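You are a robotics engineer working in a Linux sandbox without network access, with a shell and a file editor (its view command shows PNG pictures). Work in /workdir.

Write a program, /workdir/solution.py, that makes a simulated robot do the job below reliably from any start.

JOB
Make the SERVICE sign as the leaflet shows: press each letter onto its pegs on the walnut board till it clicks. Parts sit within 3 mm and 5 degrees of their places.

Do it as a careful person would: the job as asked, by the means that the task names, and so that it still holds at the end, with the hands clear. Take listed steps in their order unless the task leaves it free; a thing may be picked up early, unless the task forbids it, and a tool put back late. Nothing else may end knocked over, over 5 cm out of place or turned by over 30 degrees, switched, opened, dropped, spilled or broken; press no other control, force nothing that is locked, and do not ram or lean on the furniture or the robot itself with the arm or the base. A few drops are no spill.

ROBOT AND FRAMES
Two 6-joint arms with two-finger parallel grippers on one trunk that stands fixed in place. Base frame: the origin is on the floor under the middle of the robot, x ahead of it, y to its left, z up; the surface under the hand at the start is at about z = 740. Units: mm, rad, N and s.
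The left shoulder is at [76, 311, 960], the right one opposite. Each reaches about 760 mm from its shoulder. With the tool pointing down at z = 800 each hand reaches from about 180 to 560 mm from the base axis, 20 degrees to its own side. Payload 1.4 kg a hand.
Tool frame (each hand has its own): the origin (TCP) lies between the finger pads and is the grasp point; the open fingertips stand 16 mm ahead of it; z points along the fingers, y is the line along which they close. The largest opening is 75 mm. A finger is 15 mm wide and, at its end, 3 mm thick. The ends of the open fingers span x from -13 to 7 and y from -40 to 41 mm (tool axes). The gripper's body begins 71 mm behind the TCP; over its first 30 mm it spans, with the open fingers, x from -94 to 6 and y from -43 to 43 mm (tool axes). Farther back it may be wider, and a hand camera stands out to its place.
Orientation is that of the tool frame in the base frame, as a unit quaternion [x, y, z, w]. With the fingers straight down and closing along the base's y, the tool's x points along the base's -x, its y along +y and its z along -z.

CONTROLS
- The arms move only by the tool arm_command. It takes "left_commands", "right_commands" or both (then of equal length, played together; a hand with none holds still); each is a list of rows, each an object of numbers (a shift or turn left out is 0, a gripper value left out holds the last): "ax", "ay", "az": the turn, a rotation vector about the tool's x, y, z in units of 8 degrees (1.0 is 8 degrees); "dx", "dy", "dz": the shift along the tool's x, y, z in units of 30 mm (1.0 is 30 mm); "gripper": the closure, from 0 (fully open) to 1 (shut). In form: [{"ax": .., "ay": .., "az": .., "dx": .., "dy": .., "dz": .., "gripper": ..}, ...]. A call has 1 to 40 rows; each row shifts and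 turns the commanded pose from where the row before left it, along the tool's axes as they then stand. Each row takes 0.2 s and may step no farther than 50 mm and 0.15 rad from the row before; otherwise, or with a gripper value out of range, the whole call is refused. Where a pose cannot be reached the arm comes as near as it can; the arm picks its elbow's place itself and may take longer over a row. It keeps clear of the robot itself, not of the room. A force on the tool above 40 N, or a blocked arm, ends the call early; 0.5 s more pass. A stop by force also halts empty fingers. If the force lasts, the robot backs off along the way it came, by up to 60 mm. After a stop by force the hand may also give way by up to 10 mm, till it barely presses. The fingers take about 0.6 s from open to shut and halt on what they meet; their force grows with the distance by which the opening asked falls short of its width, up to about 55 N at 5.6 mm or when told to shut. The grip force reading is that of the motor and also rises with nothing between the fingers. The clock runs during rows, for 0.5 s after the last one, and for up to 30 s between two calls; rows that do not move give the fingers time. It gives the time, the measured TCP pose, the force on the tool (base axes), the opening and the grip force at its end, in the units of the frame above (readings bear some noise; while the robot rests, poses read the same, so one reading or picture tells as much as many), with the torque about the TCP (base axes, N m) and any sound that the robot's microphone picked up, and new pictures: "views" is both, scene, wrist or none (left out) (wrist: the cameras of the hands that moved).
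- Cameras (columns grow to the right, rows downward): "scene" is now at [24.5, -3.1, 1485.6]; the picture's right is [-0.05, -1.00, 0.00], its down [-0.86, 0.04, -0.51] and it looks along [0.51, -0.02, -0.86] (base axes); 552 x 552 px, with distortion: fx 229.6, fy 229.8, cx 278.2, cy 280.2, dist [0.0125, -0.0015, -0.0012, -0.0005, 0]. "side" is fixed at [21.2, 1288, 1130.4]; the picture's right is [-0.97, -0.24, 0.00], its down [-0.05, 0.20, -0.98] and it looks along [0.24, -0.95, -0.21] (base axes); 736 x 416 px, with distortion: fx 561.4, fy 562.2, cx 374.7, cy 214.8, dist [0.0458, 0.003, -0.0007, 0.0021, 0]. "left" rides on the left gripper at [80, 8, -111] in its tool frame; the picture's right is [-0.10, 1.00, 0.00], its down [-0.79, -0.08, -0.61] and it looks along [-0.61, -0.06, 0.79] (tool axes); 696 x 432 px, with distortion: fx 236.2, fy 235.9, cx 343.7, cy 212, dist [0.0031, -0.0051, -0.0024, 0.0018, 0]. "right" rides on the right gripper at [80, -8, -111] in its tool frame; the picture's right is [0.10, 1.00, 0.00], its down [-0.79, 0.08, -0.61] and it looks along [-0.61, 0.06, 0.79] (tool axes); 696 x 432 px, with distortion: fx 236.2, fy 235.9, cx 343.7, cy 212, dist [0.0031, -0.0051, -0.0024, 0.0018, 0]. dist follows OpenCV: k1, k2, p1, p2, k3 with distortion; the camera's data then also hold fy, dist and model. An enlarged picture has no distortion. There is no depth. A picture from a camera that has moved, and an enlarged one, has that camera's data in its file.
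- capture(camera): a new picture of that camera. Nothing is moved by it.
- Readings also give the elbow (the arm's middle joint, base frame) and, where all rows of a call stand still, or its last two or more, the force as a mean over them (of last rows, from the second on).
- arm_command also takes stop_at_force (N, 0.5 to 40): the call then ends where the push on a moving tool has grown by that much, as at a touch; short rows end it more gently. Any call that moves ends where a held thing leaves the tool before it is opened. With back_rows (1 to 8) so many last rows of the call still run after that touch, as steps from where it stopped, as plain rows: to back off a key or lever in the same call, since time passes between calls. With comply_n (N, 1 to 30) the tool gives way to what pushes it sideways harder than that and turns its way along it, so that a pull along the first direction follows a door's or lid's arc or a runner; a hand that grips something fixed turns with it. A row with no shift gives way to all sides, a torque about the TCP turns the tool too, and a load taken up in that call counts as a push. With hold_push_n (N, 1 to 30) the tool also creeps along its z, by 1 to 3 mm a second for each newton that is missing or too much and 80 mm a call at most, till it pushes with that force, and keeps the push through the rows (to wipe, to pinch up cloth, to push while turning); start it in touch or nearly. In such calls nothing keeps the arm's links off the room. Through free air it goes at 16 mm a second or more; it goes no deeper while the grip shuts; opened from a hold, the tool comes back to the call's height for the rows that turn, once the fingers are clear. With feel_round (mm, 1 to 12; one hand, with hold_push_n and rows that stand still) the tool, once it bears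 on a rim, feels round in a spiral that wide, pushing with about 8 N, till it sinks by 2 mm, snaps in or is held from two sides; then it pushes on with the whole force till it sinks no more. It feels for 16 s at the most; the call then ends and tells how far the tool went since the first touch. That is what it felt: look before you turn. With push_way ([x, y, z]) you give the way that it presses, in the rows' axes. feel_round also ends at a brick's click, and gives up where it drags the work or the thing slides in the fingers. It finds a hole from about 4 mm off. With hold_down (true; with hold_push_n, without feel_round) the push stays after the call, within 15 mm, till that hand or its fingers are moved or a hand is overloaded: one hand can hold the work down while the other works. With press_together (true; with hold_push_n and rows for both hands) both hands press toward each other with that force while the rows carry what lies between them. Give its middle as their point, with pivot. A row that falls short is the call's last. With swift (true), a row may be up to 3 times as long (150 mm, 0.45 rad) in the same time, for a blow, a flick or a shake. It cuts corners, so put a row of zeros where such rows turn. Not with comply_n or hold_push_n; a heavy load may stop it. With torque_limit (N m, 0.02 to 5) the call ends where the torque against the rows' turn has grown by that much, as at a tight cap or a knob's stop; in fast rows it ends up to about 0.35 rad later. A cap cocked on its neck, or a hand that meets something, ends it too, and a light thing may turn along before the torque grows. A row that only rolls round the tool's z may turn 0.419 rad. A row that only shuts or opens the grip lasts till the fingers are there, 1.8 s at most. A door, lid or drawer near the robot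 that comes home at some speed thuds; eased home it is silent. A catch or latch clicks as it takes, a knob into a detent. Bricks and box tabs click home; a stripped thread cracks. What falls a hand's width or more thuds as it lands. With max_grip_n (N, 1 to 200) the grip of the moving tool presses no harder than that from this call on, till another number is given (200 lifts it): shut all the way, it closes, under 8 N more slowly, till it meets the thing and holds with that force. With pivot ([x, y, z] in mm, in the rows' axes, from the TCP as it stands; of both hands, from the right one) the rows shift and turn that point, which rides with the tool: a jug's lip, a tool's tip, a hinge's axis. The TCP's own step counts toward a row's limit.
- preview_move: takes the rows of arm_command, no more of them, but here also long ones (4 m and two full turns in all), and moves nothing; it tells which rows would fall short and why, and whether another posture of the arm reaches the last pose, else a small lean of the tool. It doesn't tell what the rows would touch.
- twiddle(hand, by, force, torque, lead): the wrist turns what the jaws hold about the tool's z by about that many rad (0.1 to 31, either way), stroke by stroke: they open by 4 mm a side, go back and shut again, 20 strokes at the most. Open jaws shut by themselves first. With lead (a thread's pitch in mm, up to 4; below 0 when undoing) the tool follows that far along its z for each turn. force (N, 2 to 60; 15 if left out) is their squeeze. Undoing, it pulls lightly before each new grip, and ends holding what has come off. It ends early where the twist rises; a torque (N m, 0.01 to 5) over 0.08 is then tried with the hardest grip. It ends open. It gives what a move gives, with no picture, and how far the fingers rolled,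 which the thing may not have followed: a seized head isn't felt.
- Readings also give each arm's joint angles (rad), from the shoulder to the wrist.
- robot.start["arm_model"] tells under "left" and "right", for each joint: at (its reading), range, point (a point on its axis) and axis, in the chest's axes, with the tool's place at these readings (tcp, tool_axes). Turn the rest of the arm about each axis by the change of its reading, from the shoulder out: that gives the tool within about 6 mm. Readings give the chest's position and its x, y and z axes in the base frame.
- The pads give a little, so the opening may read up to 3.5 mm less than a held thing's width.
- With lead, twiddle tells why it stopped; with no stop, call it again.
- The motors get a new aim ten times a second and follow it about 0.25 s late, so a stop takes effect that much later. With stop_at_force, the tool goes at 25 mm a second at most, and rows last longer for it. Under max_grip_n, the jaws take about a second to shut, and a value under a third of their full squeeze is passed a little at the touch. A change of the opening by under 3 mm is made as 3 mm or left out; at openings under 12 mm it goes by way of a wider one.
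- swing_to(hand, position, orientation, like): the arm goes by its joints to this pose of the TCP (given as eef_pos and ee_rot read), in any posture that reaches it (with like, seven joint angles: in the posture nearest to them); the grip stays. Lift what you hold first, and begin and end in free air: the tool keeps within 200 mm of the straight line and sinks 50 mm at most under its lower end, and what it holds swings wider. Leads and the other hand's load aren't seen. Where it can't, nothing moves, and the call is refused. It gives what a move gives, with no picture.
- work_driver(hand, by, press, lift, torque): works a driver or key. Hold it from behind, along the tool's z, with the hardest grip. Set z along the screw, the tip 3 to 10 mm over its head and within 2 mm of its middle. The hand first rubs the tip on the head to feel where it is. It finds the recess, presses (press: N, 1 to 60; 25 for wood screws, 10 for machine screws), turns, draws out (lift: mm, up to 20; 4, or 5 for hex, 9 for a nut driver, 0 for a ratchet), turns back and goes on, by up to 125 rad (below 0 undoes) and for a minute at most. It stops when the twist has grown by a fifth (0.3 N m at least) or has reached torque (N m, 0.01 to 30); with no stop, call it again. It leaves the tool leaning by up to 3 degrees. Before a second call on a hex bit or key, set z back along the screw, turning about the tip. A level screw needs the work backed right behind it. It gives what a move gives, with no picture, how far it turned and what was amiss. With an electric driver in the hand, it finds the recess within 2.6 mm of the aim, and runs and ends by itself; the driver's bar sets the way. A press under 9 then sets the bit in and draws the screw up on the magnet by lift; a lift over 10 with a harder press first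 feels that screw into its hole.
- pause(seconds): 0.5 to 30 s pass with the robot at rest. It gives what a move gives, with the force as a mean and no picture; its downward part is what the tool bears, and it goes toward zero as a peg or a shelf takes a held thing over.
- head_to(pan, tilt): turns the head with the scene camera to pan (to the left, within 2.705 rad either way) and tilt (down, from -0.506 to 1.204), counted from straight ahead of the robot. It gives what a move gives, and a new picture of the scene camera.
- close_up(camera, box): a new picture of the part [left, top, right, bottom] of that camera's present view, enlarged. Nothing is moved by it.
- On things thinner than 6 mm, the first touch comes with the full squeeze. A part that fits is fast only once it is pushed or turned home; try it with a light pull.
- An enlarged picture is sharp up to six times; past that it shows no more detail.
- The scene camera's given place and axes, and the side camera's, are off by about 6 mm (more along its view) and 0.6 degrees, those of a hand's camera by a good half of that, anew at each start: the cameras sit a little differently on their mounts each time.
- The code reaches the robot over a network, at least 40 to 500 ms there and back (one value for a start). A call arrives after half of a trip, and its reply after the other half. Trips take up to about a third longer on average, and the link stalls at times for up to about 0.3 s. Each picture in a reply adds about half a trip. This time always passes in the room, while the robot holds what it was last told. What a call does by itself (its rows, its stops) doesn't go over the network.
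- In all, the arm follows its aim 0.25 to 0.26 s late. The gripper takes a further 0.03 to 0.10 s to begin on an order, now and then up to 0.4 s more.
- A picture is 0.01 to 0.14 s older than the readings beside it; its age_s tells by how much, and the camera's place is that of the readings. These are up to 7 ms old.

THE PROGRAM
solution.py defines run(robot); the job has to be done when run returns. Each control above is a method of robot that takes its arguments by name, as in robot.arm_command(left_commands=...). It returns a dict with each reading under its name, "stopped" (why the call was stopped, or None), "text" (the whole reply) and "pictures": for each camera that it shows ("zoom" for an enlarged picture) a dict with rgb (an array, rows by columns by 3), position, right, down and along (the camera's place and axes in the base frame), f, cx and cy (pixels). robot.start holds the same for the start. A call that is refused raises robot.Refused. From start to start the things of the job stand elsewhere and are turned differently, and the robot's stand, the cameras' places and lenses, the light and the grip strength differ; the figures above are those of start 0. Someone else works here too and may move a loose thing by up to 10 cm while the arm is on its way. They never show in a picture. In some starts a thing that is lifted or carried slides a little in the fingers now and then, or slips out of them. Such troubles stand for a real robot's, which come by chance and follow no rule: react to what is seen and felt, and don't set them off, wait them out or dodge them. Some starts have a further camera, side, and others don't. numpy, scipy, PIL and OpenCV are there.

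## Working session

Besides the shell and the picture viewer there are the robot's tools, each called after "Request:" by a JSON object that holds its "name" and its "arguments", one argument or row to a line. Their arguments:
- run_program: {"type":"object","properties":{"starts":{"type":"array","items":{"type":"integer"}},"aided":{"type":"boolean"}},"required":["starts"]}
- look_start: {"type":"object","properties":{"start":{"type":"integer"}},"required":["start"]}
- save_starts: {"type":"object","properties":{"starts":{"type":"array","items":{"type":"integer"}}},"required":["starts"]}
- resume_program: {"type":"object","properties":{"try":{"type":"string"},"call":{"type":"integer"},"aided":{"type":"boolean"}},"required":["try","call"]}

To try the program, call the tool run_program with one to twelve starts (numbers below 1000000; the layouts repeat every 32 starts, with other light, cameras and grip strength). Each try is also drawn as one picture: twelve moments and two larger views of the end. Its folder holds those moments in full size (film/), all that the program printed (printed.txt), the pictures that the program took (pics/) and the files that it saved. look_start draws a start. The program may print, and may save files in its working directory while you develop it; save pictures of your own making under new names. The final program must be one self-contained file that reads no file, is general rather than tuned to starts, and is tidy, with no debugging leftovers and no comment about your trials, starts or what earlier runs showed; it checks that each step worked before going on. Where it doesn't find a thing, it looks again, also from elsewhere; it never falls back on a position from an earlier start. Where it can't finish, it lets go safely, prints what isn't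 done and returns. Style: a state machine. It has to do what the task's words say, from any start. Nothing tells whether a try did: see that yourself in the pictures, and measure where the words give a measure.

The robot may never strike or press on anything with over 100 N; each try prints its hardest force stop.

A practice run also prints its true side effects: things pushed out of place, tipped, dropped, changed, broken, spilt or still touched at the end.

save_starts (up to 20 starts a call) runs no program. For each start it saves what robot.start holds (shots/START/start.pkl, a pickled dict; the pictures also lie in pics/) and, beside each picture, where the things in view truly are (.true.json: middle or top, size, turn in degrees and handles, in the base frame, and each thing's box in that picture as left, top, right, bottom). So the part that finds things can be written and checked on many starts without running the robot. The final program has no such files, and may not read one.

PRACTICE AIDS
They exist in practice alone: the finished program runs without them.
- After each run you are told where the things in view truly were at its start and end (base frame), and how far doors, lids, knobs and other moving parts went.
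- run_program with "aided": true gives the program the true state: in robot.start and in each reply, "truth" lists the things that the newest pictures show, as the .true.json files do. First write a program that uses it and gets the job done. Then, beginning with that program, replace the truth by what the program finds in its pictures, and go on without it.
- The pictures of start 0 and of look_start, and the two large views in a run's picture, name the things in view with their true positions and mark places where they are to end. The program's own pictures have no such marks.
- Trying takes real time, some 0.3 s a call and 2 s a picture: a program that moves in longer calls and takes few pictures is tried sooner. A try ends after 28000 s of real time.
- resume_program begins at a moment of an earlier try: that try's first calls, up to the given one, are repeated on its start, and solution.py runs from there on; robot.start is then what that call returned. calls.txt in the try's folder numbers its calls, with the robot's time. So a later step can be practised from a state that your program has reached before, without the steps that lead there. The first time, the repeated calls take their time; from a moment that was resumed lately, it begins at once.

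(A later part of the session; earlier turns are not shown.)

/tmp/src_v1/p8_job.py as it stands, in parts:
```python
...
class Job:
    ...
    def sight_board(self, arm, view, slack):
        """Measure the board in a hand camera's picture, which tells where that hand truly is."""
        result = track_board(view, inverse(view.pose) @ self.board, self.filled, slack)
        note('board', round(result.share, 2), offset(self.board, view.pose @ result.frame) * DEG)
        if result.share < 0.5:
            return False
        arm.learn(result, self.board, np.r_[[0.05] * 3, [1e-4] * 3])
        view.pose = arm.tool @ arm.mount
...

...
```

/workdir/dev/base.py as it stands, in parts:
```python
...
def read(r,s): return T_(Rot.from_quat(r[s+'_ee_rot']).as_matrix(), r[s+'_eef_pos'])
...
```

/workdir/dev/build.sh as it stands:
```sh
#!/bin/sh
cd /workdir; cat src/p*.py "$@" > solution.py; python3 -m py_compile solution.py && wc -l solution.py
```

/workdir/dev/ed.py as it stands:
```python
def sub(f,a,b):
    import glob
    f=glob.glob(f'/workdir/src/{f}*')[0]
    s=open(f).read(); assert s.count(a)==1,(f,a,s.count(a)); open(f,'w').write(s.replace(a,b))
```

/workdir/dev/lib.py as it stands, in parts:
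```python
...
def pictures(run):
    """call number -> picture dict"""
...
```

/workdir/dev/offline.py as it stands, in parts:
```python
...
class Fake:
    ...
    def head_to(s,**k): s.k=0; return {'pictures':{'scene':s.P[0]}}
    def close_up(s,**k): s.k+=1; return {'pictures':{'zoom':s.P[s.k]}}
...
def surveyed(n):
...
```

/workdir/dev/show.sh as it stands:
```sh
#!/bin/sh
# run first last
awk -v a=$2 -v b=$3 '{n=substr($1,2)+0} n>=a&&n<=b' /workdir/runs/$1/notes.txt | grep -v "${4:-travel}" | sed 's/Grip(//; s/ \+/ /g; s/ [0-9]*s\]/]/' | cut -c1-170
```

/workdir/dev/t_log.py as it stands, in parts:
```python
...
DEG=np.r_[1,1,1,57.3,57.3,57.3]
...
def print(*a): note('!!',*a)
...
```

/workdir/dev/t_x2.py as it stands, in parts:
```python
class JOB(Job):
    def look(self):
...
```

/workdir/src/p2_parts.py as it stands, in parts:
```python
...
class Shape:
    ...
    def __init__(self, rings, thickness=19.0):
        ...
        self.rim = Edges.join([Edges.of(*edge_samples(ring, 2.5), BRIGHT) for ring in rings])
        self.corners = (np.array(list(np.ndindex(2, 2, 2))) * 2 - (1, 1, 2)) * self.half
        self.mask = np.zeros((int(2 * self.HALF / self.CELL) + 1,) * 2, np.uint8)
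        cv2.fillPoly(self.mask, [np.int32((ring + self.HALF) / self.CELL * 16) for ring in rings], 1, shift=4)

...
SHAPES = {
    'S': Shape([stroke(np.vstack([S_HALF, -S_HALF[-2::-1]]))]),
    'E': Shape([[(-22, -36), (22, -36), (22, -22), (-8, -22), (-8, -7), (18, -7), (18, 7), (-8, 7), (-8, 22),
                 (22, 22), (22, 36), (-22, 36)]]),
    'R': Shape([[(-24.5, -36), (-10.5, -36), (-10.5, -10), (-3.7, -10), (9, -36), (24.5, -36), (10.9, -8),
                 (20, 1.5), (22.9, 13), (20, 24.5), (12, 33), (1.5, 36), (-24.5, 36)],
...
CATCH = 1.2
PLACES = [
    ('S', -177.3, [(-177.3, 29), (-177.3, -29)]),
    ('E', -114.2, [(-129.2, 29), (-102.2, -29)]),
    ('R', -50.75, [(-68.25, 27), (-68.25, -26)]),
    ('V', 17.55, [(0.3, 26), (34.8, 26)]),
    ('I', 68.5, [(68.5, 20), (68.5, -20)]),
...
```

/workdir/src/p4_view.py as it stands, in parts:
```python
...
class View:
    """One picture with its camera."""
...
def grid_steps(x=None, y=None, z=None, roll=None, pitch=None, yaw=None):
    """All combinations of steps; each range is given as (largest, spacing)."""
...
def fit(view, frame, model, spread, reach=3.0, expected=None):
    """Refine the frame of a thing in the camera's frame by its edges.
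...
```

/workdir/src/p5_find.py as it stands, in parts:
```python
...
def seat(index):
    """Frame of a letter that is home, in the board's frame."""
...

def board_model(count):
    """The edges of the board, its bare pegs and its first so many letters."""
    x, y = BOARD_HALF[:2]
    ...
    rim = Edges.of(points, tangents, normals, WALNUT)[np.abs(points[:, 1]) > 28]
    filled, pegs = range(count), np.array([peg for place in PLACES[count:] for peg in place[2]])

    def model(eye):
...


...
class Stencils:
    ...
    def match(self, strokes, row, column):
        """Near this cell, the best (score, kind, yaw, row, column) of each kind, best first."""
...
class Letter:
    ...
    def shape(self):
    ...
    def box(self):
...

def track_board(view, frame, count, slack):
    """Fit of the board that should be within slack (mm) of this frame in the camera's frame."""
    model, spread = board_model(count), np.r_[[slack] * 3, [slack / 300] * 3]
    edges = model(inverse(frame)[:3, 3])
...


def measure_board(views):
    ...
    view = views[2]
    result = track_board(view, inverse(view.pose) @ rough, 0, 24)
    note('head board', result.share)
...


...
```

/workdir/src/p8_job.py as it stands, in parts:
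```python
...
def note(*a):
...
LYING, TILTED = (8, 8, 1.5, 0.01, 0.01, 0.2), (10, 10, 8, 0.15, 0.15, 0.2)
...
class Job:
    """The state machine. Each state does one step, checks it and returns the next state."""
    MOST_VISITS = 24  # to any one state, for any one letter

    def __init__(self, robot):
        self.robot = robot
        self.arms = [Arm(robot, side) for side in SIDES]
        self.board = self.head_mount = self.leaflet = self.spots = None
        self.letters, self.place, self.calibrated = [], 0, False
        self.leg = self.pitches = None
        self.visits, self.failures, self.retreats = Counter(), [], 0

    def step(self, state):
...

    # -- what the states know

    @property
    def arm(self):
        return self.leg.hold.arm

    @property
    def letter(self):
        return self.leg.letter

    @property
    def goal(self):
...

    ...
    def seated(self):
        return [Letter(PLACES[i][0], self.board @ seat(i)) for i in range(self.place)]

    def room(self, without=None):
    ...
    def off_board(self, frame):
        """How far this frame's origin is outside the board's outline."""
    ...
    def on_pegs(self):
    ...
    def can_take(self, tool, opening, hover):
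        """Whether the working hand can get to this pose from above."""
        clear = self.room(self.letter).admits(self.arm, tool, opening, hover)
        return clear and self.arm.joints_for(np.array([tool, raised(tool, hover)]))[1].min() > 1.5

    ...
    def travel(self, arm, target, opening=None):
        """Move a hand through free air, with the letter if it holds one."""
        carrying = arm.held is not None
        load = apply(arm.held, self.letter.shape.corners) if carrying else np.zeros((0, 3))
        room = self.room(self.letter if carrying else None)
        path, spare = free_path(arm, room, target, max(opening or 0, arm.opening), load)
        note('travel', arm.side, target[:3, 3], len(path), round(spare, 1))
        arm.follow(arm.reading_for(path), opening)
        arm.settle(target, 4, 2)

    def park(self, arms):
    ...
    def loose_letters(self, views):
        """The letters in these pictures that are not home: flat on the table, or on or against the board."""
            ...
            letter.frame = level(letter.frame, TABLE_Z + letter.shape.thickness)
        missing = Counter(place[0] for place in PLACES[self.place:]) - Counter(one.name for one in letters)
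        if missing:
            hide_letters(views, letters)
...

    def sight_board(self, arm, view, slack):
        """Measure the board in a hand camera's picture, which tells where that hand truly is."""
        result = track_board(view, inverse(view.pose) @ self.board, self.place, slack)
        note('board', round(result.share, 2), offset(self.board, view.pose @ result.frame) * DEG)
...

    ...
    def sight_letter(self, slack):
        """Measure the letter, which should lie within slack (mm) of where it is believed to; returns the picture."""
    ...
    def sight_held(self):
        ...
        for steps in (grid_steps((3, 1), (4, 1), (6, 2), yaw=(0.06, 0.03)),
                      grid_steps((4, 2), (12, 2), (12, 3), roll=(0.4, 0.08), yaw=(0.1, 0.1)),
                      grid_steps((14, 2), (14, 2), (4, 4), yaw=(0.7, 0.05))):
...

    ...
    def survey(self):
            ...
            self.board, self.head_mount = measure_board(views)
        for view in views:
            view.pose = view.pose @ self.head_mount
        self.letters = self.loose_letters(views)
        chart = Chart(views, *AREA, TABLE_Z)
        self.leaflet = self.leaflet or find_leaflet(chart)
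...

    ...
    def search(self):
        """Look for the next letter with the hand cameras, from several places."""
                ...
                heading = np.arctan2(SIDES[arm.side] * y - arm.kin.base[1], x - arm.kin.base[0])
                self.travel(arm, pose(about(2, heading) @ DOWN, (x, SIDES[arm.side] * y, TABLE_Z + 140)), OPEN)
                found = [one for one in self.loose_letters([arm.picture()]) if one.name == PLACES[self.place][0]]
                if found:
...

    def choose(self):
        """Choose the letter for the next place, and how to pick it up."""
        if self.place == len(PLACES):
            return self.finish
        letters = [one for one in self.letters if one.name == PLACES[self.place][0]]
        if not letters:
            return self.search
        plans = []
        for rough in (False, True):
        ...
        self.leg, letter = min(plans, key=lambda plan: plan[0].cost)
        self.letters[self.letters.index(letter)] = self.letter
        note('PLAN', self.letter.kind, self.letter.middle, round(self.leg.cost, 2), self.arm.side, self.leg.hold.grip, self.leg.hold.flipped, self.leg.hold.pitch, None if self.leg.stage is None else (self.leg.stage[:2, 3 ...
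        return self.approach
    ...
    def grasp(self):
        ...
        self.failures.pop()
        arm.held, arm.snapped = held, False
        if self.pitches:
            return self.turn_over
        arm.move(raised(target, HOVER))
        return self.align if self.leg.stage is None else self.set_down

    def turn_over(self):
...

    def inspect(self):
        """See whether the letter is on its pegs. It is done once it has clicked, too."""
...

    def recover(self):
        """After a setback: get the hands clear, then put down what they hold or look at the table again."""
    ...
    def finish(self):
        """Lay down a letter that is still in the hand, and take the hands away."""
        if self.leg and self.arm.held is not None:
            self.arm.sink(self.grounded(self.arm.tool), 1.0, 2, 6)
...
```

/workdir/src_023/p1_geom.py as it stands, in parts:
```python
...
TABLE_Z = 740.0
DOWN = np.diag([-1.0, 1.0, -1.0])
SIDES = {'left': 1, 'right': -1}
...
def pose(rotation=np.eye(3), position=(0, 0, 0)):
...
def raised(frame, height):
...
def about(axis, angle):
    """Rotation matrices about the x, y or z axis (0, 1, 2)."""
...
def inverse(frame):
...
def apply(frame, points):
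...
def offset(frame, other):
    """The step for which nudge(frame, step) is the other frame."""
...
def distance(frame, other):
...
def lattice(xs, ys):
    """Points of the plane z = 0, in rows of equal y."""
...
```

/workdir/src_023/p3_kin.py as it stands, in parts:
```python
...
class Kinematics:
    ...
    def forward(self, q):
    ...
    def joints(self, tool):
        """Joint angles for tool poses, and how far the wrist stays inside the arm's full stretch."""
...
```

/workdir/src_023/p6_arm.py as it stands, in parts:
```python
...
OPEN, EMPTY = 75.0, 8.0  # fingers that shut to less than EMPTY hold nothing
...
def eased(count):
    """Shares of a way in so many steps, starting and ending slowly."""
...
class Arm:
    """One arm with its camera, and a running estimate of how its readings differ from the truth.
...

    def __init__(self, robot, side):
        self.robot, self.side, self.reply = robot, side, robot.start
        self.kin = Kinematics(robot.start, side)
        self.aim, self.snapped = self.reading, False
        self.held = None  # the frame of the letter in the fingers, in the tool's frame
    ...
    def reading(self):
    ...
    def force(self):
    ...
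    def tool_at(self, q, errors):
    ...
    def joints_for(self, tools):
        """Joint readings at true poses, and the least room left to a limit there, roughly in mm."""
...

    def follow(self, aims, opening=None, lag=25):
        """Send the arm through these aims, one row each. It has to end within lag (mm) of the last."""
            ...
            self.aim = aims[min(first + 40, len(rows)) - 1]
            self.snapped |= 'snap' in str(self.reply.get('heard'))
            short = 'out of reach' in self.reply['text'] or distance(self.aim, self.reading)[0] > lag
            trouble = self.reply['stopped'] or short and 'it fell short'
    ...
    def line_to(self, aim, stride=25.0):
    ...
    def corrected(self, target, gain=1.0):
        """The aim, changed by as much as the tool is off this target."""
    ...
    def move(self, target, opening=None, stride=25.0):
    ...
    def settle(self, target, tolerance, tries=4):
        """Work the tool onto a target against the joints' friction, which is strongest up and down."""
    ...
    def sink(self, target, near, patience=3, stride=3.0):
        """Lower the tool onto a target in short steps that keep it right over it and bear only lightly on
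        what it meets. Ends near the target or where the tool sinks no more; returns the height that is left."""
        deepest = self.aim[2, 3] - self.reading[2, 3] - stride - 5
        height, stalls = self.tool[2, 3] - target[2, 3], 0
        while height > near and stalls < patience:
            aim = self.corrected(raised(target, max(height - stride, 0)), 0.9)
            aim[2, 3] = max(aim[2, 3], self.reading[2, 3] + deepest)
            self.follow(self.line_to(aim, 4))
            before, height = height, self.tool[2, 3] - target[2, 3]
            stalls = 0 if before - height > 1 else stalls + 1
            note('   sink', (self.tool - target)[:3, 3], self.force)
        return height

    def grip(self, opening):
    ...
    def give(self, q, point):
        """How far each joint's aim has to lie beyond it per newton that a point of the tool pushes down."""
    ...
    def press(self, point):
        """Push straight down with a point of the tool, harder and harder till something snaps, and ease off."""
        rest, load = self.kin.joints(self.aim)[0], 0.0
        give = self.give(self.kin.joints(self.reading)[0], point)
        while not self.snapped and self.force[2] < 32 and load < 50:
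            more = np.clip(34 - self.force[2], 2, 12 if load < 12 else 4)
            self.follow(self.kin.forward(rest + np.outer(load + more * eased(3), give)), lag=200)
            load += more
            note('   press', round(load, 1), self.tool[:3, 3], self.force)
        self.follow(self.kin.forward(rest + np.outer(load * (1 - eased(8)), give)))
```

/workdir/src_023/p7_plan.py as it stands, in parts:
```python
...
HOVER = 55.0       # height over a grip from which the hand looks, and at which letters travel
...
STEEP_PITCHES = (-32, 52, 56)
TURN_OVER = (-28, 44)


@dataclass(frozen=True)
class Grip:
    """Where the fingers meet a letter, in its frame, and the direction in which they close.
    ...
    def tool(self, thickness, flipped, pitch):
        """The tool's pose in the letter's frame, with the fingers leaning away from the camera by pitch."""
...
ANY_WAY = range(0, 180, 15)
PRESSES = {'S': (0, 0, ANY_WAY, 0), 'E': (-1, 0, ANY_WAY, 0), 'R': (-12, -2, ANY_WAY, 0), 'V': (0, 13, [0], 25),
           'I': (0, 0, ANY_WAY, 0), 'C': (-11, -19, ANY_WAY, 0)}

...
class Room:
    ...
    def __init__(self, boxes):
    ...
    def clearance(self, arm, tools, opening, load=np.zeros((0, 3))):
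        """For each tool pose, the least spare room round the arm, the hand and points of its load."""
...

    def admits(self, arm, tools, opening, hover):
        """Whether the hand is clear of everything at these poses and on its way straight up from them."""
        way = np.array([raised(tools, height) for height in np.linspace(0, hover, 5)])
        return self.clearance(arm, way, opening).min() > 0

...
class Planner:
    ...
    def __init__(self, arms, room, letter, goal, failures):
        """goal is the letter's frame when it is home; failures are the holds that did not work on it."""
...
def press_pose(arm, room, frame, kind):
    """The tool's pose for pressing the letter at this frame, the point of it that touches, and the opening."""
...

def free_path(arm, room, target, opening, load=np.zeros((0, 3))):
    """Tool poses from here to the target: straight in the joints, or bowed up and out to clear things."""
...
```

```bash
cd /workdir; python3 - <<'E'
import pickle,numpy as np
from scipy.spatial.transform import Rotation as R
np.set_printoptions(precision=1,suppress=True,linewidth=200)
L=pickle.load(open('runs/028_start76/log.pkl','rb'))
aim=None;k0=0
for n,name,k,o,p in L:
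    if name=='arm_command' and 'left_commands' in k:
        P=np.array(o['left_eef_pos']);Q=R.from_quat(o['left_ee_rot'])
        if aim is None or o['stopped']: aim=(P,Q); continue
        a,b=aim
        for r in k['left_commands']:
            a=a+b.apply(30*np.array([r['dx'],r['dy'],r['dz']])); b=b*R.from_rotvec(np.radians(8*np.array([r['ax'],r['ay'],r['az']])))
        aim=(a,b)
        if 470<n<520: print(n,len(k['left_commands']),a-P,np.degrees((b*Q.inv()).as_rotvec()),[l for l in o['text'].split('\n') if 'reach' in l])
E
```

```text
472 26 [ 1.3 -1.3  1. ] [-0.   0.1  0.3] []
474 17 [-0.6  0.4  2.1] [ 0.  -0.   0.3] []
476 10 [2.1 0.6 0. ] [-0.2  0.2  0.1] []
478 13 [-19.  -73.2   0.8] [ 0.1  0.8 -9.6] ['left hand out of reach, approached as far as the arm can: row 9 (row 9: joint 4 at its end (1 is at the shoulder); short by 12.0 mm and 0.017 rad)']
479 28 [ 37.4 -15.4   5.6] [ 0.2  0.5 -9.3] []
484 26 [-29.5 -38.6   3.1] [-0.3  0.3 -9.7] []
486 17 [ 23.4 -41.3   3.4] [ 0.1  0.2 -9.6] []
488 10 [ 24.9 -72.2   0.4] [-0.1  0.7 -9.7] []
490 13 [ -50.2 -156.1    0.7] [ -0.2   1.  -20.8] ['left hand out of reach, approached as far as the arm can: row 9 (row 9: joint 4 at its end (1 is at the shoulder); short by 24.0 mm and 0.052 rad)']
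491 28 [ 78.4 -38.9   6.5] [  0.1   0.7 -20.7] []
496 27 [-71.1 -74.    2.8] [ -0.2   0.9 -20.8] []
498 17 [ 39.3 -95.1   3.5] [  0.1   0.7 -20.9] []
500 10 [  33.8 -160.     0.2] [ -0.1   0.7 -20.9] []
502 13 [ -97.7 -219.3    1.7] [  0.1   1.1 -30.8] ['left hand out of reach, approached as far as the arm can: row 9 (row 9: joint 4 at its end (1 is at the shoulder); short by 12.0 mm and 0.035 rad)']
503 28 [109.8 -66.1   7.1] [  0.2   1.2 -30.5] []
508 26 [-115.5  -96.8    4.9] [  0.3   1.4 -31. ] []
510 17 [  46.5 -142.6    6.3] [  0.1   1.2 -30.8] []
512 10 [  26.9 -239.1   -0.5] [  0.    1.4 -31. ] []
514 13 [-158.7 -322.8   -3.1] [  0.1   1.9 -47.3] ['left hand out of reach, approached as far as the arm can: row 8 (row 8: joint 4 at its end (1 is at the shoulder); short by 30.0 mm and 0.07 rad)']
515 26 [ 153.1 -120.7    7.5] [  0.2   1.6 -47.4] []
```

```bash
cd /workdir; python3 - <<'E'
import glob,re,numpy as np
np.set_printoptions(precision=1,suppress=True,linewidth=200)
R=[]
for d in sorted(glob.glob('/workdir/runs/02[4568]_*')):
    seq=[];kind=None;last=None
    for l in open(d+'/notes.txt'):
        m=re.search(r'INSPECT (\w)',l)
        if m: kind=m[1]
        m=re.match(r'\[(\d+) \d+s\]\s+sink \[(.*?)\] \[(.*?)\]',l)
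        if m: last=np.array(m[2].split(),float)
        m=re.match(r'\[(\d+) \d+s\]\s+press ([\d.]+) \[(.*?)\] \[(.*?)\]',l)
        if m: seq.append((int(m[1]),float(m[2]),np.array(m[3].split(),float),np.array(m[4].split(),float)))
        elif seq and '>>' not in l:
            dd=seq[-1][2]-seq[0][2]
            R.append((d[-11:],seq[0][0],kind,seq[-1][1],np.hypot(*dd[:2]),dd[2],seq[-1][3][2],last[2],np.hypot(*last[:2]))); seq=[]
A=np.array([r[3:] for r in R]); print(len(A)); print(np.percentile(A,[0,1,10,50,90,99,100],axis=0))
for r in R:
    if r[4]>5 or r[5]<-5 or r[3]>36 or r[7]>6: print(r[:3],np.array(r[3:]))
E
dev/show.sh 028_start83 392 410 xx
```

```text
242
[[ 12.    0.  -10.   11.7   0.9   0. ]
 [ 12.    0.   -7.3  12.2   1.2   0.1]
 [ 12.    0.   -3.1  15.3   1.6   0.3]
 [ 16.    0.9  -1.6  19.1   2.1   0.8]
 [ 20.    2.2   0.   23.4   3.    1.6]
 [ 26.4   4.3   0.   26.5   9.    2.2]
 [ 32.    5.8   0.   30.4   9.6   2.6]]
('/024_start4', 150, 'E') [20.   1.5 -3.  19.9  9.4  2.2]
('/024_start4', 217, 'R') [24.   1.  -2.8 22.   9.   0.4]
('024_start67', 294, 'V') [20.   2.9 -3.3 20.1  7.7  1.9]
('024_start70', 298, 'I') [16.   1.  -2.2 16.8  7.4  2.6]
('/024_start9', 98, 'E') [20.   0.6 -2.4 20.7  8.2  0.2]
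('025_start83', 510, 'I') [16.   0.8 -2.  13.2  9.6  0.4]
('025_start86', 193, 'V') [20.   0.8 -2.3 18.8  6.4  0.7]
('025_start87', 153, 'R') [24.   1.9 -3.5 24.2  6.7  1.2]
('025_start87', 395, 'C') [ 32.    4.4 -10.   26.8   7.2   1. ]
('025_start88', 179, 'R') [24.   1.3 -2.8 23.1  7.2  0.8]
('026_start92', 528, 'C') [32.   4.9 -9.1 30.4  8.3  1.9]
('026_start93', 361, 'V') [20.   0.7 -2.7 18.1  6.8  2.1]
('026_start95', 151, 'R') [24.   3.3 -4.8 24.1  8.9  0.8]
('028_start83', 404, 'C') [28.   5.8 -9.6 26.   8.3  1.1]
[392] sink [-0.79 -0.09 6.93] [-1.3 1.3 -0.9]
[393] sink [0.98 0.75 3.81] [-2.4 0.8 -1.5]
[394] sink [-0.29 -0.33 2.9 ] [-1.9 1.6 -0.2]
[395] sink [0.79 0.18 0.67] [-2.9 3.7 0.4]
[398] letter C 1.0 0.89 [0.13 0.53 0.43 0.56 0.22 0.22]
[398] board 0.95 [-0.39 0.24 0.99 0.04 0.13 0.18]
[398] INSPECT C [ 0.48 -0.06 0.95 0.5 0.11 0.07] False
[398] press pose 19.999999999999993 (np.float64(19.17218027577166), np.float64(0.32150748743310226))
[398] travel left [424.82 -82.52 815.29] 6 1.0
[401] sink [-0.66 0. 7.61] [-0.3 -0.1 -0.3]
[402] sink [ 1.62 -1.33 9.1 ] [ 0.8 -0.9 0.2]
[403] sink [ 1.02 -0.41 8.33] [ 0.7 -0.2 -0.2]
[404] press 12.0 [422.59 -77.36 796.48] [ 1.8 -1.3 11.4]
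[405] press 16.0 [421.21 -77.92 795.08] [-0.4 0.1 15.7]
[406] press 20.0 [421.01 -77.4 794.11] [ 0.7 -1. 19.7]
[407] press 24.0 [419.33 -75.94 791.65] [ 0.6 -0.3 24.9]
[408] press 28.0 [417.86 -74.05 786.83] [-1.2 -0.3 26. ]
[409] >> stopped in row 3 (left hand): the arm was blocked (hand on something outside); the commanded pose is now the measured one ['stops so far: 1', 'stopped in row 3 (
[409] !! press: left arm: stopped in row 3 (left hand): the arm was blocked (hand on something outside); the commanded pose is now the measured one
[410] >> None ['stops so far: 1']
[410] travel left [ 120.1 519.9 1000.1] 43 1.0
```

```bash
cd /workdir; cat dev/lib.py | head -40; cat > dev/test_press.py <<'E'
exec(open('dev/offline.py').read())
import os
def jobs():
    if os.path.exists('dev/surveys.pkl'): return pickle.load(open('dev/surveys.pkl','rb'))
    out={}
    for n in range(32):
        j=surveyed(n); out[n]=(j.board,[(l.kind,l.frame) for l in j.letters],j.leaflet,j.spots)
    pickle.dump(out,open('dev/surveys.pkl','wb')); return out
def job_of(n,J=jobs()):
    job=Job(Fake(n)); job.board,L,job.leaflet,job.spots=J[n]; job.letters=[Letter(*l) for l in L]; return job
if __name__=='__main__':
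  PRESSES['C']=(-8.75,-14.5,(114,121,128),31)
  for n in range(32):
    job=job_of(n); job.place=5; o=[]
    for arm in job.arms:
        try:
            t,tip,_=press_pose(arm,job.room(),raised(job.goal,CATCH),'C'); o.append((round(np.degrees(np.arccos(-t[2,2]))),round(float(arm.joints_for(t)[1])),round(150*float(np.linalg.norm(arm.give(arm.joints_for(t)[0],tip)[3:])),2)))
        except Setback: o.append(None)
    print(n,job.board[:2,3].round(),o)
E
python3 dev/test_press.py
```

```text
import glob,pickle,time,sys
for f in sorted(glob.glob('/workdir/src/p*.py')): exec(compile(open(f).read(),f,'exec'))
np.set_printoptions(precision=2,suppress=True,linewidth=200)
import os
from PIL import Image
DEG=np.r_[1,1,1,57.3,57.3,57.3]
def pictures(run):
    """call number -> picture dict"""
    L=pickle.load(open(f'/workdir/runs/{run}/log.pkl','rb'))
    files=[f for f in sorted(glob.glob(f'/workdir/runs/{run}/pics/*.png'),key=lambda f:int(os.path.basename(f).split('_')[0])) if not os.path.basename(f).startswith('000_')]
    items=[(n,p) for n,_,_,_,ps in L for p in ps.values()]
    return {n:dict(p,file=f) for (n,p),f in zip(items[::-1],files[::-1])}
def view_of(p): return View(dict(p,rgb=np.array(Image.open(p['file']).convert('RGB'))))
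def draw(view,frame,edges,im=None,col=(0,0,255)):
    im=np.ascontiguousarray(view.rgb[...,::-1].astype(np.uint8)) if im is None else im
    for u,v in view.pixels(apply(frame,edges.points)): cv2.circle(im,(int(u*16),int(v*16)),16,col,-1,cv2.LINE_AA,4)
    return im
0 [438. -73.] [(35, 35, 1.22), (10, 124, 0.19)]
1 [ 439. -167.] [(48, 10, 1.8), (10, 135, 0.16)]
2 [438. -20.] [(28, 45, 0.88), (10, 112, 0.2)]
3 [492.  27.] [(28, 41, 0.87), (10, 57, 0.2)]
4 [ 492. -124.] [(48, 16, 1.81), (10, 102, 0.18)]
5 [ 490. -118.] [(48, 22, 1.81), (10, 103, 0.18)]
6 [439. -12.] [(20, 14, 0.47), (10, 111, 0.2)]
7 [438.  26.] [(20, 41, 0.47), (10, 100, 0.2)]
8 [ 450. -130.] [(42, 12, 1.55), (10, 128, 0.17)]
9 [441. -71.] [(35, 35, 1.22), (10, 123, 0.19)]
10 [442.  29.] [(20, 42, 0.47), (20, 86, 0.18)]
11 [ 440. -125.] [(42, 22, 1.55), (10, 131, 0.18)]
12 [ 447. -120.] [(42, 22, 1.55), (10, 128, 0.18)]
13 [ 441. -119.] [(42, 26, 1.55), (10, 130, 0.18)]
14 [488. -74.] [(42, 33, 1.55), (10, 97, 0.19)]
15 [ 440. -117.] [(42, 27, 1.55), (10, 130, 0.18)]
16 [436.  34.] [(20, 49, 0.47), (20, 85, 0.18)]
17 [438. -74.] [(35, 34, 1.22), (10, 124, 0.19)]
18 [441. -19.] [(28, 43, 0.88), (10, 113, 0.2)]
19 [440.  29.] [(20, 44, 0.47), (10, 98, 0.2)]
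20 [ 446. -125.] [(42, 19, 1.55), (10, 129, 0.18)]
21 [493.  23.] [(28, 37, 0.87), (10, 57, 0.2)]
22 [436. -71.] [(35, 37, 1.22), (10, 125, 0.19)]
23 [493. -16.] [(28, 11, 0.87), (10, 73, 0.19)]
24 [490.  77.] [(20, 38, 0.46), (20, 37, 0.18)]
25 [440. -69.] [(35, 37, 1.22), (10, 123, 0.19)]
26 [439.  35.] [(20, 48, 0.47), (20, 84, 0.18)]
27 [532. -71.] [(48, 29, 1.8), (10, 55, 0.18)]
28 [488. -23.] [(35, 41, 1.22), (10, 81, 0.19)]
29 [ 493. -120.] [(48, 18, 1.81), (10, 101, 0.18)]
30 [487. -22.] [(35, 41, 1.22), (10, 81, 0.19)]
31 [488. -68.] [(42, 37, 1.55), (10, 94, 0.19)]
```

```bash
cd /workdir; cp -r src src_028; cat > /tmp/e1.py <<'E'
exec(open('/workdir/dev/ed.py').read())
sub('p2',"""        self.corners = (np.array(list(np.ndindex(2, 2, 2))) * 2 - (1, 1, 2)) * self.half
""","""        self.corners = (np.array(list(np.ndindex(3, 3, 2))) - 1) * self.half * (1, 1, 2)
""")
# board model with any set of filled places
sub('p5','''def board_model(count):
    """The edges of the board, its bare pegs and its first so many letters."""''','''def board_model(filled):
    """The edges of the board, of the letters at the filled places and of the pegs at the others."""''')
sub('p5',"""    filled, pegs = range(count), np.array([peg for place in PLACES[count:] for peg in place[2]])
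""","""    pegs = np.array([peg for i, place in enumerate(PLACES) if i not in filled for peg in place[2]])
""")
sub('p5',"def track_board(view, frame, count, slack):","def track_board(view, frame, filled, slack):")
sub('p5',"board_model(count), np.r_","board_model(filled), np.r_")
sub('p5',"@ rough, 0, 24)","@ rough, (), 24)")
# arm
sub('p6',"self.aim, self.snapped = self.reading, False","self.aim, self.sounds = self.reading, sounds")
sub('p6',"def __init__(self, robot, side):\n        self.robot, self.side","def __init__(self, robot, side, sounds):\n        \"\"\"sounds is the set that takes in what the microphone picks up.\"\"\"\n        self.robot, self.side")
sub('p6',"opening=None, lag=25):","opening=None, lag=60):")
sub('p6',"""            self.snapped |= 'snap' in str(self.reply.get('heard'))
""","""            self.sounds.update(sound for sound in ('snap', 'pop') if sound in str(self.reply.get('heard')))
""")
sub('p6','''        deepest = self.aim[2, 3] - self.reading[2, 3] - stride - 5
        height, stalls = self.tool[2, 3] - target[2, 3], 0
        while height > near and stalls < patience:
            aim = self.corrected(raised(target, max(height - stride, 0)), 0.9)
            aim[2, 3] = max(aim[2, 3], self.reading[2, 3] + deepest)
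            self.follow(self.line_to(aim, 4))
            before, height = height, self.tool[2, 3] - target[2, 3]
            stalls = 0 if before - height > 1 else stalls + 1
            note('   sink', (self.tool - target)[:3, 3], self.force)
        return height
''','''        deepest = min((self.aim - self.reading)[2, 3], 0) - 25
        height = lowest = (self.tool - target)[2, 3]
        stalls = 0
        while height > near and stalls < patience:
            resting = self.force[2] > 2.5 or (self.aim - self.reading)[2, 3] < deepest
            self.follow(self.line_to(self.corrected(raised(target, max(height - stride * (not resting), 0)), 0.9), 4))
            height = (self.tool - target)[2, 3]
            stalls = 0 if height < lowest - 1 else stalls + (resting or self.force[2] > 1.6)
            lowest = min(lowest, height)
            note('   sink', (self.tool - target)[:3, 3], self.force)
        return height
''')
sub('p6','''        """Push straight down with a point of the tool, harder and harder till something snaps, and ease off."""
        rest, load = self.kin.joints(self.aim)[0], 0.0
        give = self.give(self.kin.joints(self.reading)[0], point)
        while not self.snapped and self.force[2] < 32 and load < 50:
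            more = np.clip(34 - self.force[2], 2, 12 if load < 12 else 4)
            self.follow(self.kin.forward(rest + np.outer(load + more * eased(3), give)), lag=200)
            load += more
            note('   press', round(load, 1), self.tool[:3, 3], self.force)
        self.follow(self.kin.forward(rest + np.outer(load * (1 - eased(8)), give)))
''','''        """Push straight down with a point of the tool, harder and harder till something snaps or the tool
        slides off, and ease off. Returns whether the push got to its full force."""
        rest, load, touch = self.kin.joints(self.aim)[0], 0.0, self.reading
        give = self.give(self.kin.joints(self.reading)[0], point)
        while 'snap' not in self.sounds and self.force[2] < 32 and load < 50 and distance(touch, self.reading)[0] < 9:
            more = np.clip(34 - self.force[2], 2, 12 if load < 12 else 4)
            self.follow(self.kin.forward(rest + np.outer(load + more * eased(3), give)), lag=200)
            load += more
            note('   press', round(load, 1), self.tool[:3, 3], self.force)
        firm = self.force[2] >= 32
        self.follow(self.kin.forward(rest + np.outer(load * (1 - eased(8)), give)))
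        return firm
''')
# planning
sub('p7',"'C': (-11, -19, ANY_WAY, 0)}","'C': (-8.75, -14.5, [114, 121, 128], 31)}")
sub('p7','''    def admits(self, arm, tools, opening, hover):''','''    def admits(self, arm, tools, opening, hover, slack=0.0):''')
sub('p7',"return self.clearance(arm, way, opening).min() > 0","return self.clearance(arm, way, opening).min() > -slack")
s=open('/workdir/src/p7_plan.py').read()
s=s[:s.index('def free_path')]+'''def free_path(arm, room, target, opening, load):
    """Tool poses from here to the target: straight in the joints, or arched up and out to clear things."""
    start, end = arm.joints_for(arm.tool)[0], arm.joints_for(target)[0]

    def way(phases, arch):
        straight = arm.tool_at(start + np.outer(1 - np.cos(phases), end - start) / 2, arm.errors)
        return pose(position=np.outer(np.sin(phases), arch)) @ straight

    def spare(arch):
        tools = way(phases, arch)
        gap = np.minimum(*(room.clearance(arm, raised(tools, -sag), opening, load) for sag in (0, SAG)))
        from_ends = np.linalg.norm(tools[:, None, :3, 3] - tools[[0, -1], :3, 3], axis=-1)
        wanted = np.minimum((gap[[0, -1]] - 1.5 + 0.15 * np.maximum(from_ends - 10, 0)).min(1), 8)
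        play = arm.joints_for(tools)[1]
        return min((gap - wanted).min(), 5 * (play.min() - min(play[0] - 0.5, play[-1] - 0.5, 3)))

    phases, best, best_spare = np.linspace(0, np.pi, 61), None, -np.inf
    for arch in ARCHES:
        if best_spare < 0 and (now := spare(arch)) > best_spare:
            best, best_spare = arch, now
    tools = way(phases, best)
    steps = np.array([distance(a, b) for a, b in zip(tools, tools[1:])]) / (44, 0.13)
    rows = np.r_[0, np.cumsum(steps.max(1) + 1e-6)]
    note('   arch', best, round(best_spare, 1))
    return way(np.interp(rows[-1] * eased(int(1.7 * rows[-1]) + 2), rows, phases), best)
'''
open('/workdir/src/p7_plan.py','w').write(s)
sub('p7',"TURN_OVER = (-28, 44)\n","""TURN_OVER = (-28, 44)
SAG, SLIDE = 8.0, 14.0  # how far a travelling tool may hang below its way, and a letter below its hold
ARCHES = sorted(((out, 0, up) for up in (0, 12, 25, 40, 60, 85, 120) for out in (0, -30, 30, -70, 70, 120)),
                key=lambda arch: np.hypot(0.6 * arch[0], arch[2]))
""")
E
python3 /tmp/e1.py
```

```text
(no output)
```

```bash
cd /workdir; cat dev/mont.py; cat dev/reshape.py | head -30; python3 - <<'E'
exec(open('dev/look.py').read())
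for run,a,b in (('028_start76',467,473),('028_start97',344,356)):
    P=pictures(run); print(run,[(n,P[n]['file'].split('/')[-1]) for n in P if a<=n<=b])
E
```

```text
import sys,cv2,numpy as np,glob
def mont(files,out,cols=2,scale=1.0,gain=1.0,label=True):
    ims=[]
    for f in files:
        im=cv2.imread(f)
        if scale!=1: im=cv2.resize(im,None,fx=scale,fy=scale,interpolation=cv2.INTER_AREA if scale<1 else cv2.INTER_CUBIC)
        im=np.clip(im*gain,0,255).astype(np.uint8)
        if label: cv2.putText(im,f.split('/')[-1][:-4],(4,14),0,0.45,(0,255,255),1)
        ims.append(im)
    h=max(i.shape[0] for i in ims);w=max(i.shape[1] for i in ims)
    rows=(len(ims)+cols-1)//cols
    M=np.zeros((rows*h,cols*w,3),np.uint8)
    for k,im in enumerate(ims):
        M[k//cols*h:k//cols*h+im.shape[0],k%cols*w:k%cols*w+im.shape[1]]=im
    cv2.imwrite(out,M)
if __name__=='__main__':
    out,cols,scale=sys.argv[1],int(sys.argv[2]),float(sys.argv[3])
    mont(sys.argv[4:],out,cols,scale)
exec(open('dev/lib.py').read())
import re
exec(open('dev/t_log.py').read().split('def run(')[0].replace('def note','def _note').replace('def print','def _print'))
def note(*a): pass
def load_job(run,call):
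    f=max((f for f in glob.glob(f'runs/{run}/ck_*.pkl') if int(f.split('ck_')[1].split('_')[0])<=call),key=lambda f:(int(f.split('ck_')[1].split('_')[0]),os.path.getmtime(f)))
    return _load(f,None)
JOB=Job
def seated_views(run):
    P=pictures(run)
    for l in open(f'runs/{run}/notes.txt'):
        m=re.match(r'\[(\d+) \d+s\] INSPECT (\w).*True',l)
        if not m: continue
        n=int(m.group(1)); job,name,_=_load(f'runs/{run}/ck_{n-1}_inspect.pkl',None)
        arm=job.arm; v=view_of(P[n]); v.pose=arm.tool@arm.mount
        for finger in finger_corners(arm.opening): v.hide(apply(inverse(arm.mount),finger))
        keep=v.hidden.copy(); shape=SHAPES[m.group(2)]
        v.hide(apply(inverse(v.pose)@job.goal,shape.corners))
        b=track_board(v,inverse(v.pose)@job.board,job.place,8); v.hidden=keep
        yield m.group(2),v,b.frame@seat(job.place),b.share,P[n]['file']
if __name__=='__main__':
    data={}
    for run in [d.split('/')[-1] for a in sys.argv[1:] for d in glob.glob(f'runs/{a}*')]:
        for kind,v,F,share,f in seated_views(run):
            g=lattice(np.arange(-34,34,0.125),np.arange(42,-42,-0.125)); px=v.pixels(apply(F,g))
            data.setdefault(kind,[]).append((v.sample(v.rgb,px),v.shows(px),F,v,share))
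    tiles=[]
    for kind,items in data.items():
        ims=np.array([i[0]/np.percentile(i[0][i[1]],90) for i in items]); w=np.array([i[1] for i in items])[...,None]
        im=np.uint8(np.clip((ims*w).sum(0)/np.maximum(w.sum(0),1)*220,0,255))[...,::-1].copy()
028_start76 [(473, '519_left.png'), (471, '517_zoom.png'), (470, '516_zoom.png'), (469, '515_zoom.png'), (468, '514_scene.png')]
028_start97 [(352, '397_zoom.png'), (350, '395_zoom.png'), (348, '393_zoom.png'), (347, '392_zoom.png'), (346, '391_zoom.png'), (345, '390_scene.png')]
```

```bash
cd /workdir; python3 dev/mont.py view/a.png 3 0.8 runs/028_start76/pics/516_zoom.png runs/028_start76/pics/517_zoom.png runs/028_start97/pics/392_zoom.png runs/028_start97/pics/395_zoom.png runs/028_start97/pics/397_zoom.png
```

```text
(no output)
```

View /workdir/view/a.png

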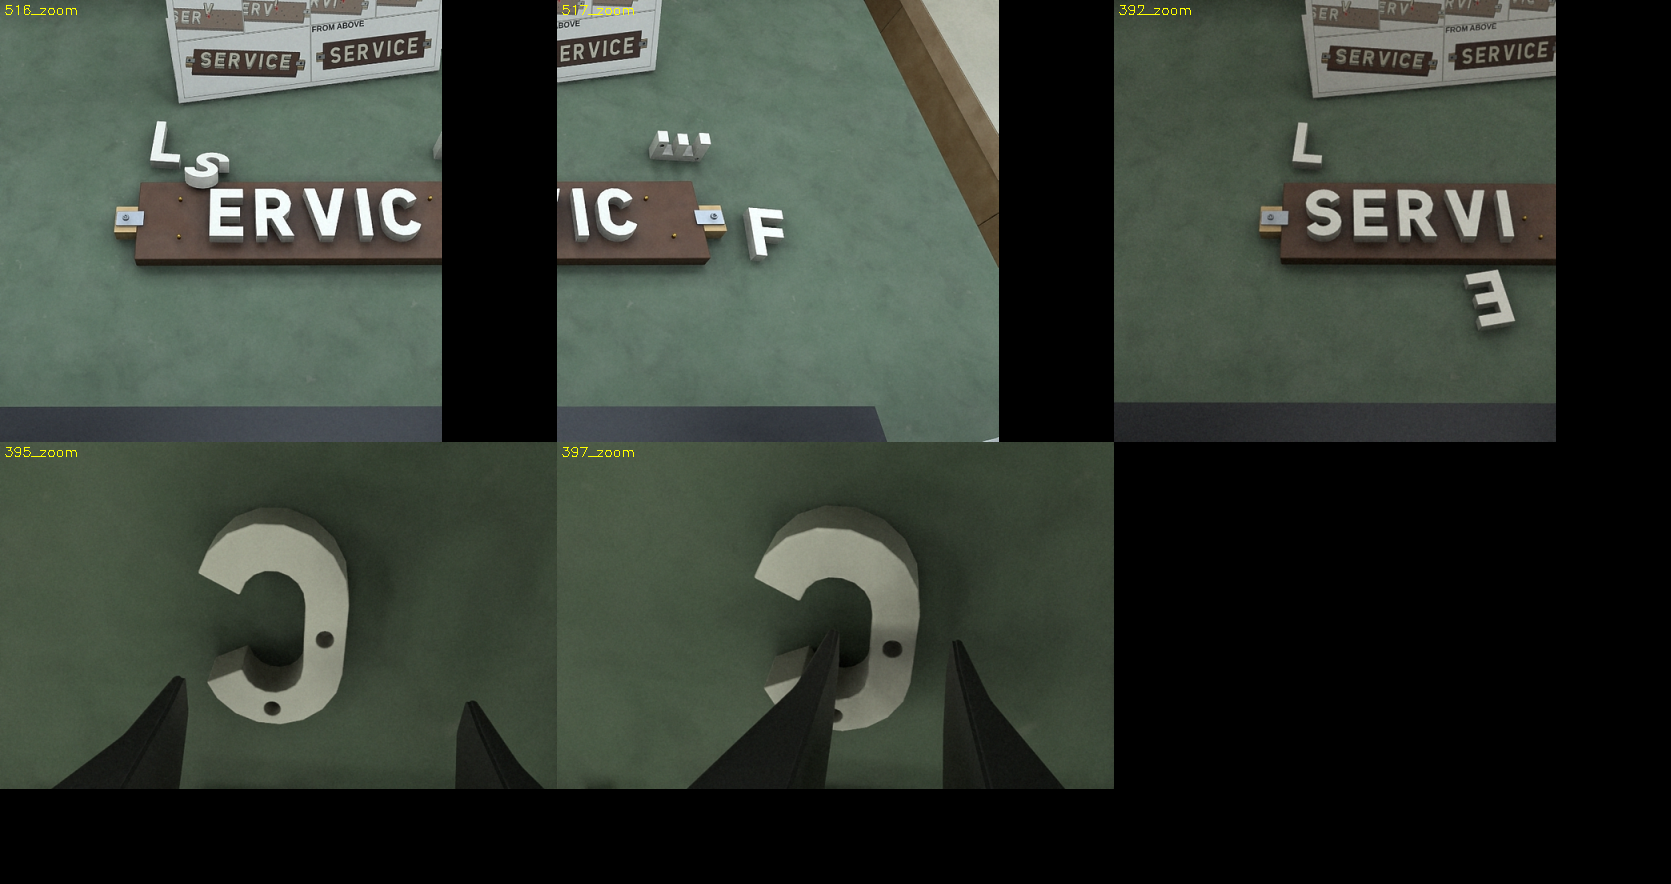

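```bash
cd /workdir; cat > /tmp/e2.py <<'E'
exec(open('/workdir/dev/ed.py').read())
sub('p6',"distance(touch, self.reading)[0] < 9:","distance(touch, self.reading)[0] < 12:")
sub('p8','''        self.robot = robot
        self.arms = [Arm(robot, side) for side in SIDES]
        self.board = self.head_mount = self.leaflet = self.spots = None
        self.letters, self.place, self.calibrated = [], 0, False
        self.leg = self.pitches = None
        self.visits, self.failures, self.retreats = Counter(), [], 0
''','''        self.robot, self.sounds = robot, set()
        self.arms = [Arm(robot, side, self.sounds) for side in SIDES]
        self.board = self.head_mount = self.leaflet = self.spots = None
        self.letters = []   # the loose ones
        self.filled = set()  # the places that have a letter on their pegs
        self.place = 0      # the place being worked on; the letters before it are fast
        self.arm = self.letter = self.leg = self.pitches = None
        self.visits, self.failures = Counter(), []
        self.calibrated, self.firm_presses, self.retreats, self.doubts = False, 0, 0, 0
''')
sub('p8','''    @property
    def arm(self):
        return self.leg.hold.arm

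    @property
    def letter(self):
        return self.leg.letter

''','')
sub('p8',"for i in range(self.place)]","for i in sorted(self.filled)]")
sub('p8',"admits(self.arm, tool, opening, hover)","admits(self.arm, tool, opening, hover, 1.5)")
sub('p8','''        load = apply(arm.held, self.letter.shape.corners) if carrying else np.zeros((0, 3))
        room = self.room(self.letter if carrying else None)
        path, spare = free_path(arm, room, target, max(opening or 0, arm.opening), load)
        note('travel', arm.side, target[:3, 3], len(path), round(spare, 1))
''','''        load = np.zeros((0, 3))
        if carrying:
            corners = self.letter.shape.corners
            load = apply(arm.held, np.vstack([corners, corners - (0, 0, SLIDE)]))
        room = self.room(self.letter if carrying else None)
        path = free_path(arm, room, target, max(opening or 0, arm.opening), load)
        note('travel', arm.side, target[:3, 3], len(path))
''')
sub('p8',"""        missing = Counter(place[0] for place in PLACES[self.place:]) - Counter(one.name for one in letters)
""","""        missing = Counter(place[0] for place in PLACES) - Counter(one.name for one in letters + self.seated)
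""")
sub('p8',"@ self.board, self.place, slack)","@ self.board, self.filled, slack)")
sub('p8',"grid_steps((4, 2), (12, 2), (12, 3), roll=(0.4, 0.08), yaw=(0.1, 0.1))","grid_steps((4, 2), (18, 2), (18, 3), roll=(0.56, 0.08), yaw=(0.1, 0.1))")
sub('p8','''        for view in views:
            view.pose = view.pose @ self.head_mount
        self.letters = self.loose_letters(views)
''','''        for view in views:
            view.pose = view.pose @ self.head_mount
        self.letters = self.loose_letters(views)
''')
sub('p8','''                self.travel(arm, pose(about(2, heading) @ DOWN, (x, SIDES[arm.side] * y, TABLE_Z + 140)), OPEN)
''','''                target = pose(about(2, heading) @ about(1, -(x - 290) / 700) @ DOWN, (x, SIDES[arm.side] * y, TABLE_Z + 130))
                if arm.joints_for(target)[1] < 5 or self.room().clearance(arm, target, OPEN) < 5:
                    continue
                self.travel(arm, target, OPEN)
''')
sub('p8','''        if self.place == len(PLACES):
            return self.finish
        letters = [one for one in self.letters if one.name == PLACES[self.place][0]]
        if not letters:
            return self.search
''','''        if 'pop' in self.sounds and self.doubts < self.MOST_DOUBTS:
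            print('A letter came loose; going over them all again.')
            self.doubts += 1
            self.go_to_place(0)
        if self.place == len(PLACES):
            return self.review
        if self.place in self.filled:
            return self.revisit
        letters = [one for one in self.letters if one.name == PLACES[self.place][0]]
        letters = [one for one in letters if self.off_board(one.frame) < 30] or letters
        if not letters:
            return self.search
''')
sub('p8','''        self.letters[self.letters.index(letter)] = self.letter
''','''        self.arm, self.letter = self.leg.hold.arm, self.leg.letter
        self.letters[self.letters.index(letter)] = self.letter
''')
sub('p8',"        arm.held, arm.snapped = held, False\n","        arm.held, self.firm_presses = held, 0\n        self.sounds.discard('snap')\n")
sub('p8',"""        arm.move(raised(target, HOVER))
        return self.align""","""        arm.move(raised(target, HOVER))
        arm.settle(raised(target, HOVER), 4, 2)
        return self.align""")
s=open('/workdir/src/p8_job.py').read()
a=s.index('    def inspect(self):'); b=s.index('    def recover(self):')
s=s[:a]+'''    def revisit(self):
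        """Bring a hand over a letter that was put on its pegs earlier, to inspect and press it anew."""
        self.arm = min(self.arms, key=lambda arm: np.linalg.norm(arm.kin.base - self.goal[:3, 3]))
        self.letter = Letter(PLACES[self.place][0], self.goal)
        self.letters.append(self.letter)
        self.filled.remove(self.place)
        self.park([other for other in self.arms if other is not self.arm])
        self.travel(self.arm, raised(press_pose(self.arm, self.room(), self.goal, self.letter.kind)[0], 35), OPEN)
        return self.inspect

    def inspect(self):
        """See whether the letter is on its pegs. It is fast once it has clicked, or gives no more under full force."""
        self.sight_letter(8)
        note('INSPECT', self.letter.kind, offset(self.goal, self.letter.frame) * DEG, 'snap' in self.sounds)
        if not self.on_pegs():
            return self.choose
        if 'snap' not in self.sounds and self.firm_presses < 2:
            return self.press
        self.letters.remove(self.letter)
        self.filled.add(self.place)
        self.go_to_place(self.place + 1)
        return self.choose

    def press(self):
        """Press the letter with the fingertips till it clicks."""
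        arm, view_from = self.arm, self.arm.tool
        target, tip, opening = press_pose(arm, self.room(), raised(self.goal, CATCH), self.letter.kind)
        note('press pose', np.degrees(np.arccos(-target[2, 2])), distance(arm.tool, target))
        self.travel(arm, raised(target, 16), opening)
        arm.move(raised(target, 6), stride=10)
        arm.sink(raised(target, -2), 1.0, 2)
        self.firm_presses += arm.press(tip)
        arm.move(raised(target, 18), stride=12)
        self.travel(arm, view_from, OPEN)
        return self.inspect

    def review(self):
        """With the hands away, see with the head camera that every letter is still in its place."""
        self.park(self.arms)
        whole = View(self.robot.head_to(pan=0.0, tilt=1.05)['pictures']['scene'])
        corners = apply(inverse(whole.pose @ self.head_mount) @ self.board, lattice((-240, 240), (-70, 70)).reshape(-1, 3))
        view = View(self.robot.close_up(camera='scene', box=whole.box(corners, 6))['pictures']['zoom'])
        board = track_board(view, inverse(view.pose @ self.head_mount) @ self.board, self.filled, 8).frame
        for index, (kind, _, _) in enumerate(PLACES):
            result = fit(view, board @ seat(index), SHAPES[kind].edges, LYING, 3.0)
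            apart, twist = distance(board @ seat(index), result.frame)
            note('review', kind, round(result.share, 2), round(apart, 1), round(np.degrees(twist), 1))
            if (result.share < 0.6 or apart > 3 or twist > 0.08) and self.doubts < self.MOST_DOUBTS:
                print(f'The {kind} does not look right; going over it again.')
                self.doubts += 1
                self.go_to_place(index)
                return self.choose
        return self.finish

'''+s[b:]
open('/workdir/src/p8_job.py','w').write(s)
sub('p8',"""    MOST_VISITS = 24  # to any one state, for any one letter
""","""    MOST_VISITS = 24  # to any one state, for any one place
    MOST_DOUBTS = 3   # times that the work goes back to an earlier place
""")
sub('p8','''    # -- what the states know
''','''    def go_to_place(self, index):
        self.sounds -= {'snap', 'pop'} if index == 0 else {'snap'}
        self.place, self.visits, self.failures, self.firm_presses = index, Counter(), [], 0

    # -- what the states know
''')
sub('p8',"        if self.leg and self.arm.held is not None:","        if self.arm and self.arm.held is not None:")
E
python3 /tmp/e2.py; dev/build.sh dev/t_log.py
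```

```text
1774 solution.py
```

```bash
cd /workdir; cat > /tmp/e3.py <<'E'
exec(open('/workdir/dev/ed.py').read())
sub('p8',"""        self.sounds -= {'snap', 'pop'} if index == 0 else {'snap'}
""","""        self.sounds.discard('snap')
""")
sub('p8',"""            print('A letter came loose; going over them all again.')
""","""            print('A letter came loose; going over them all again.')
            self.sounds.discard('pop')
""")
E
python3 /tmp/e3.py; cat > dev/t_pop.py <<'E'
class JOB(Job):
    def review(self):
        if not self.doubts and self.robot.start['left_eef_pos'][0]*10%3<1: self.sounds.add('pop'); return self.choose
        return super().review()
E
dev/build.sh dev/t_log.py dev/t_pop.py
```

```text
1779 solution.py
```

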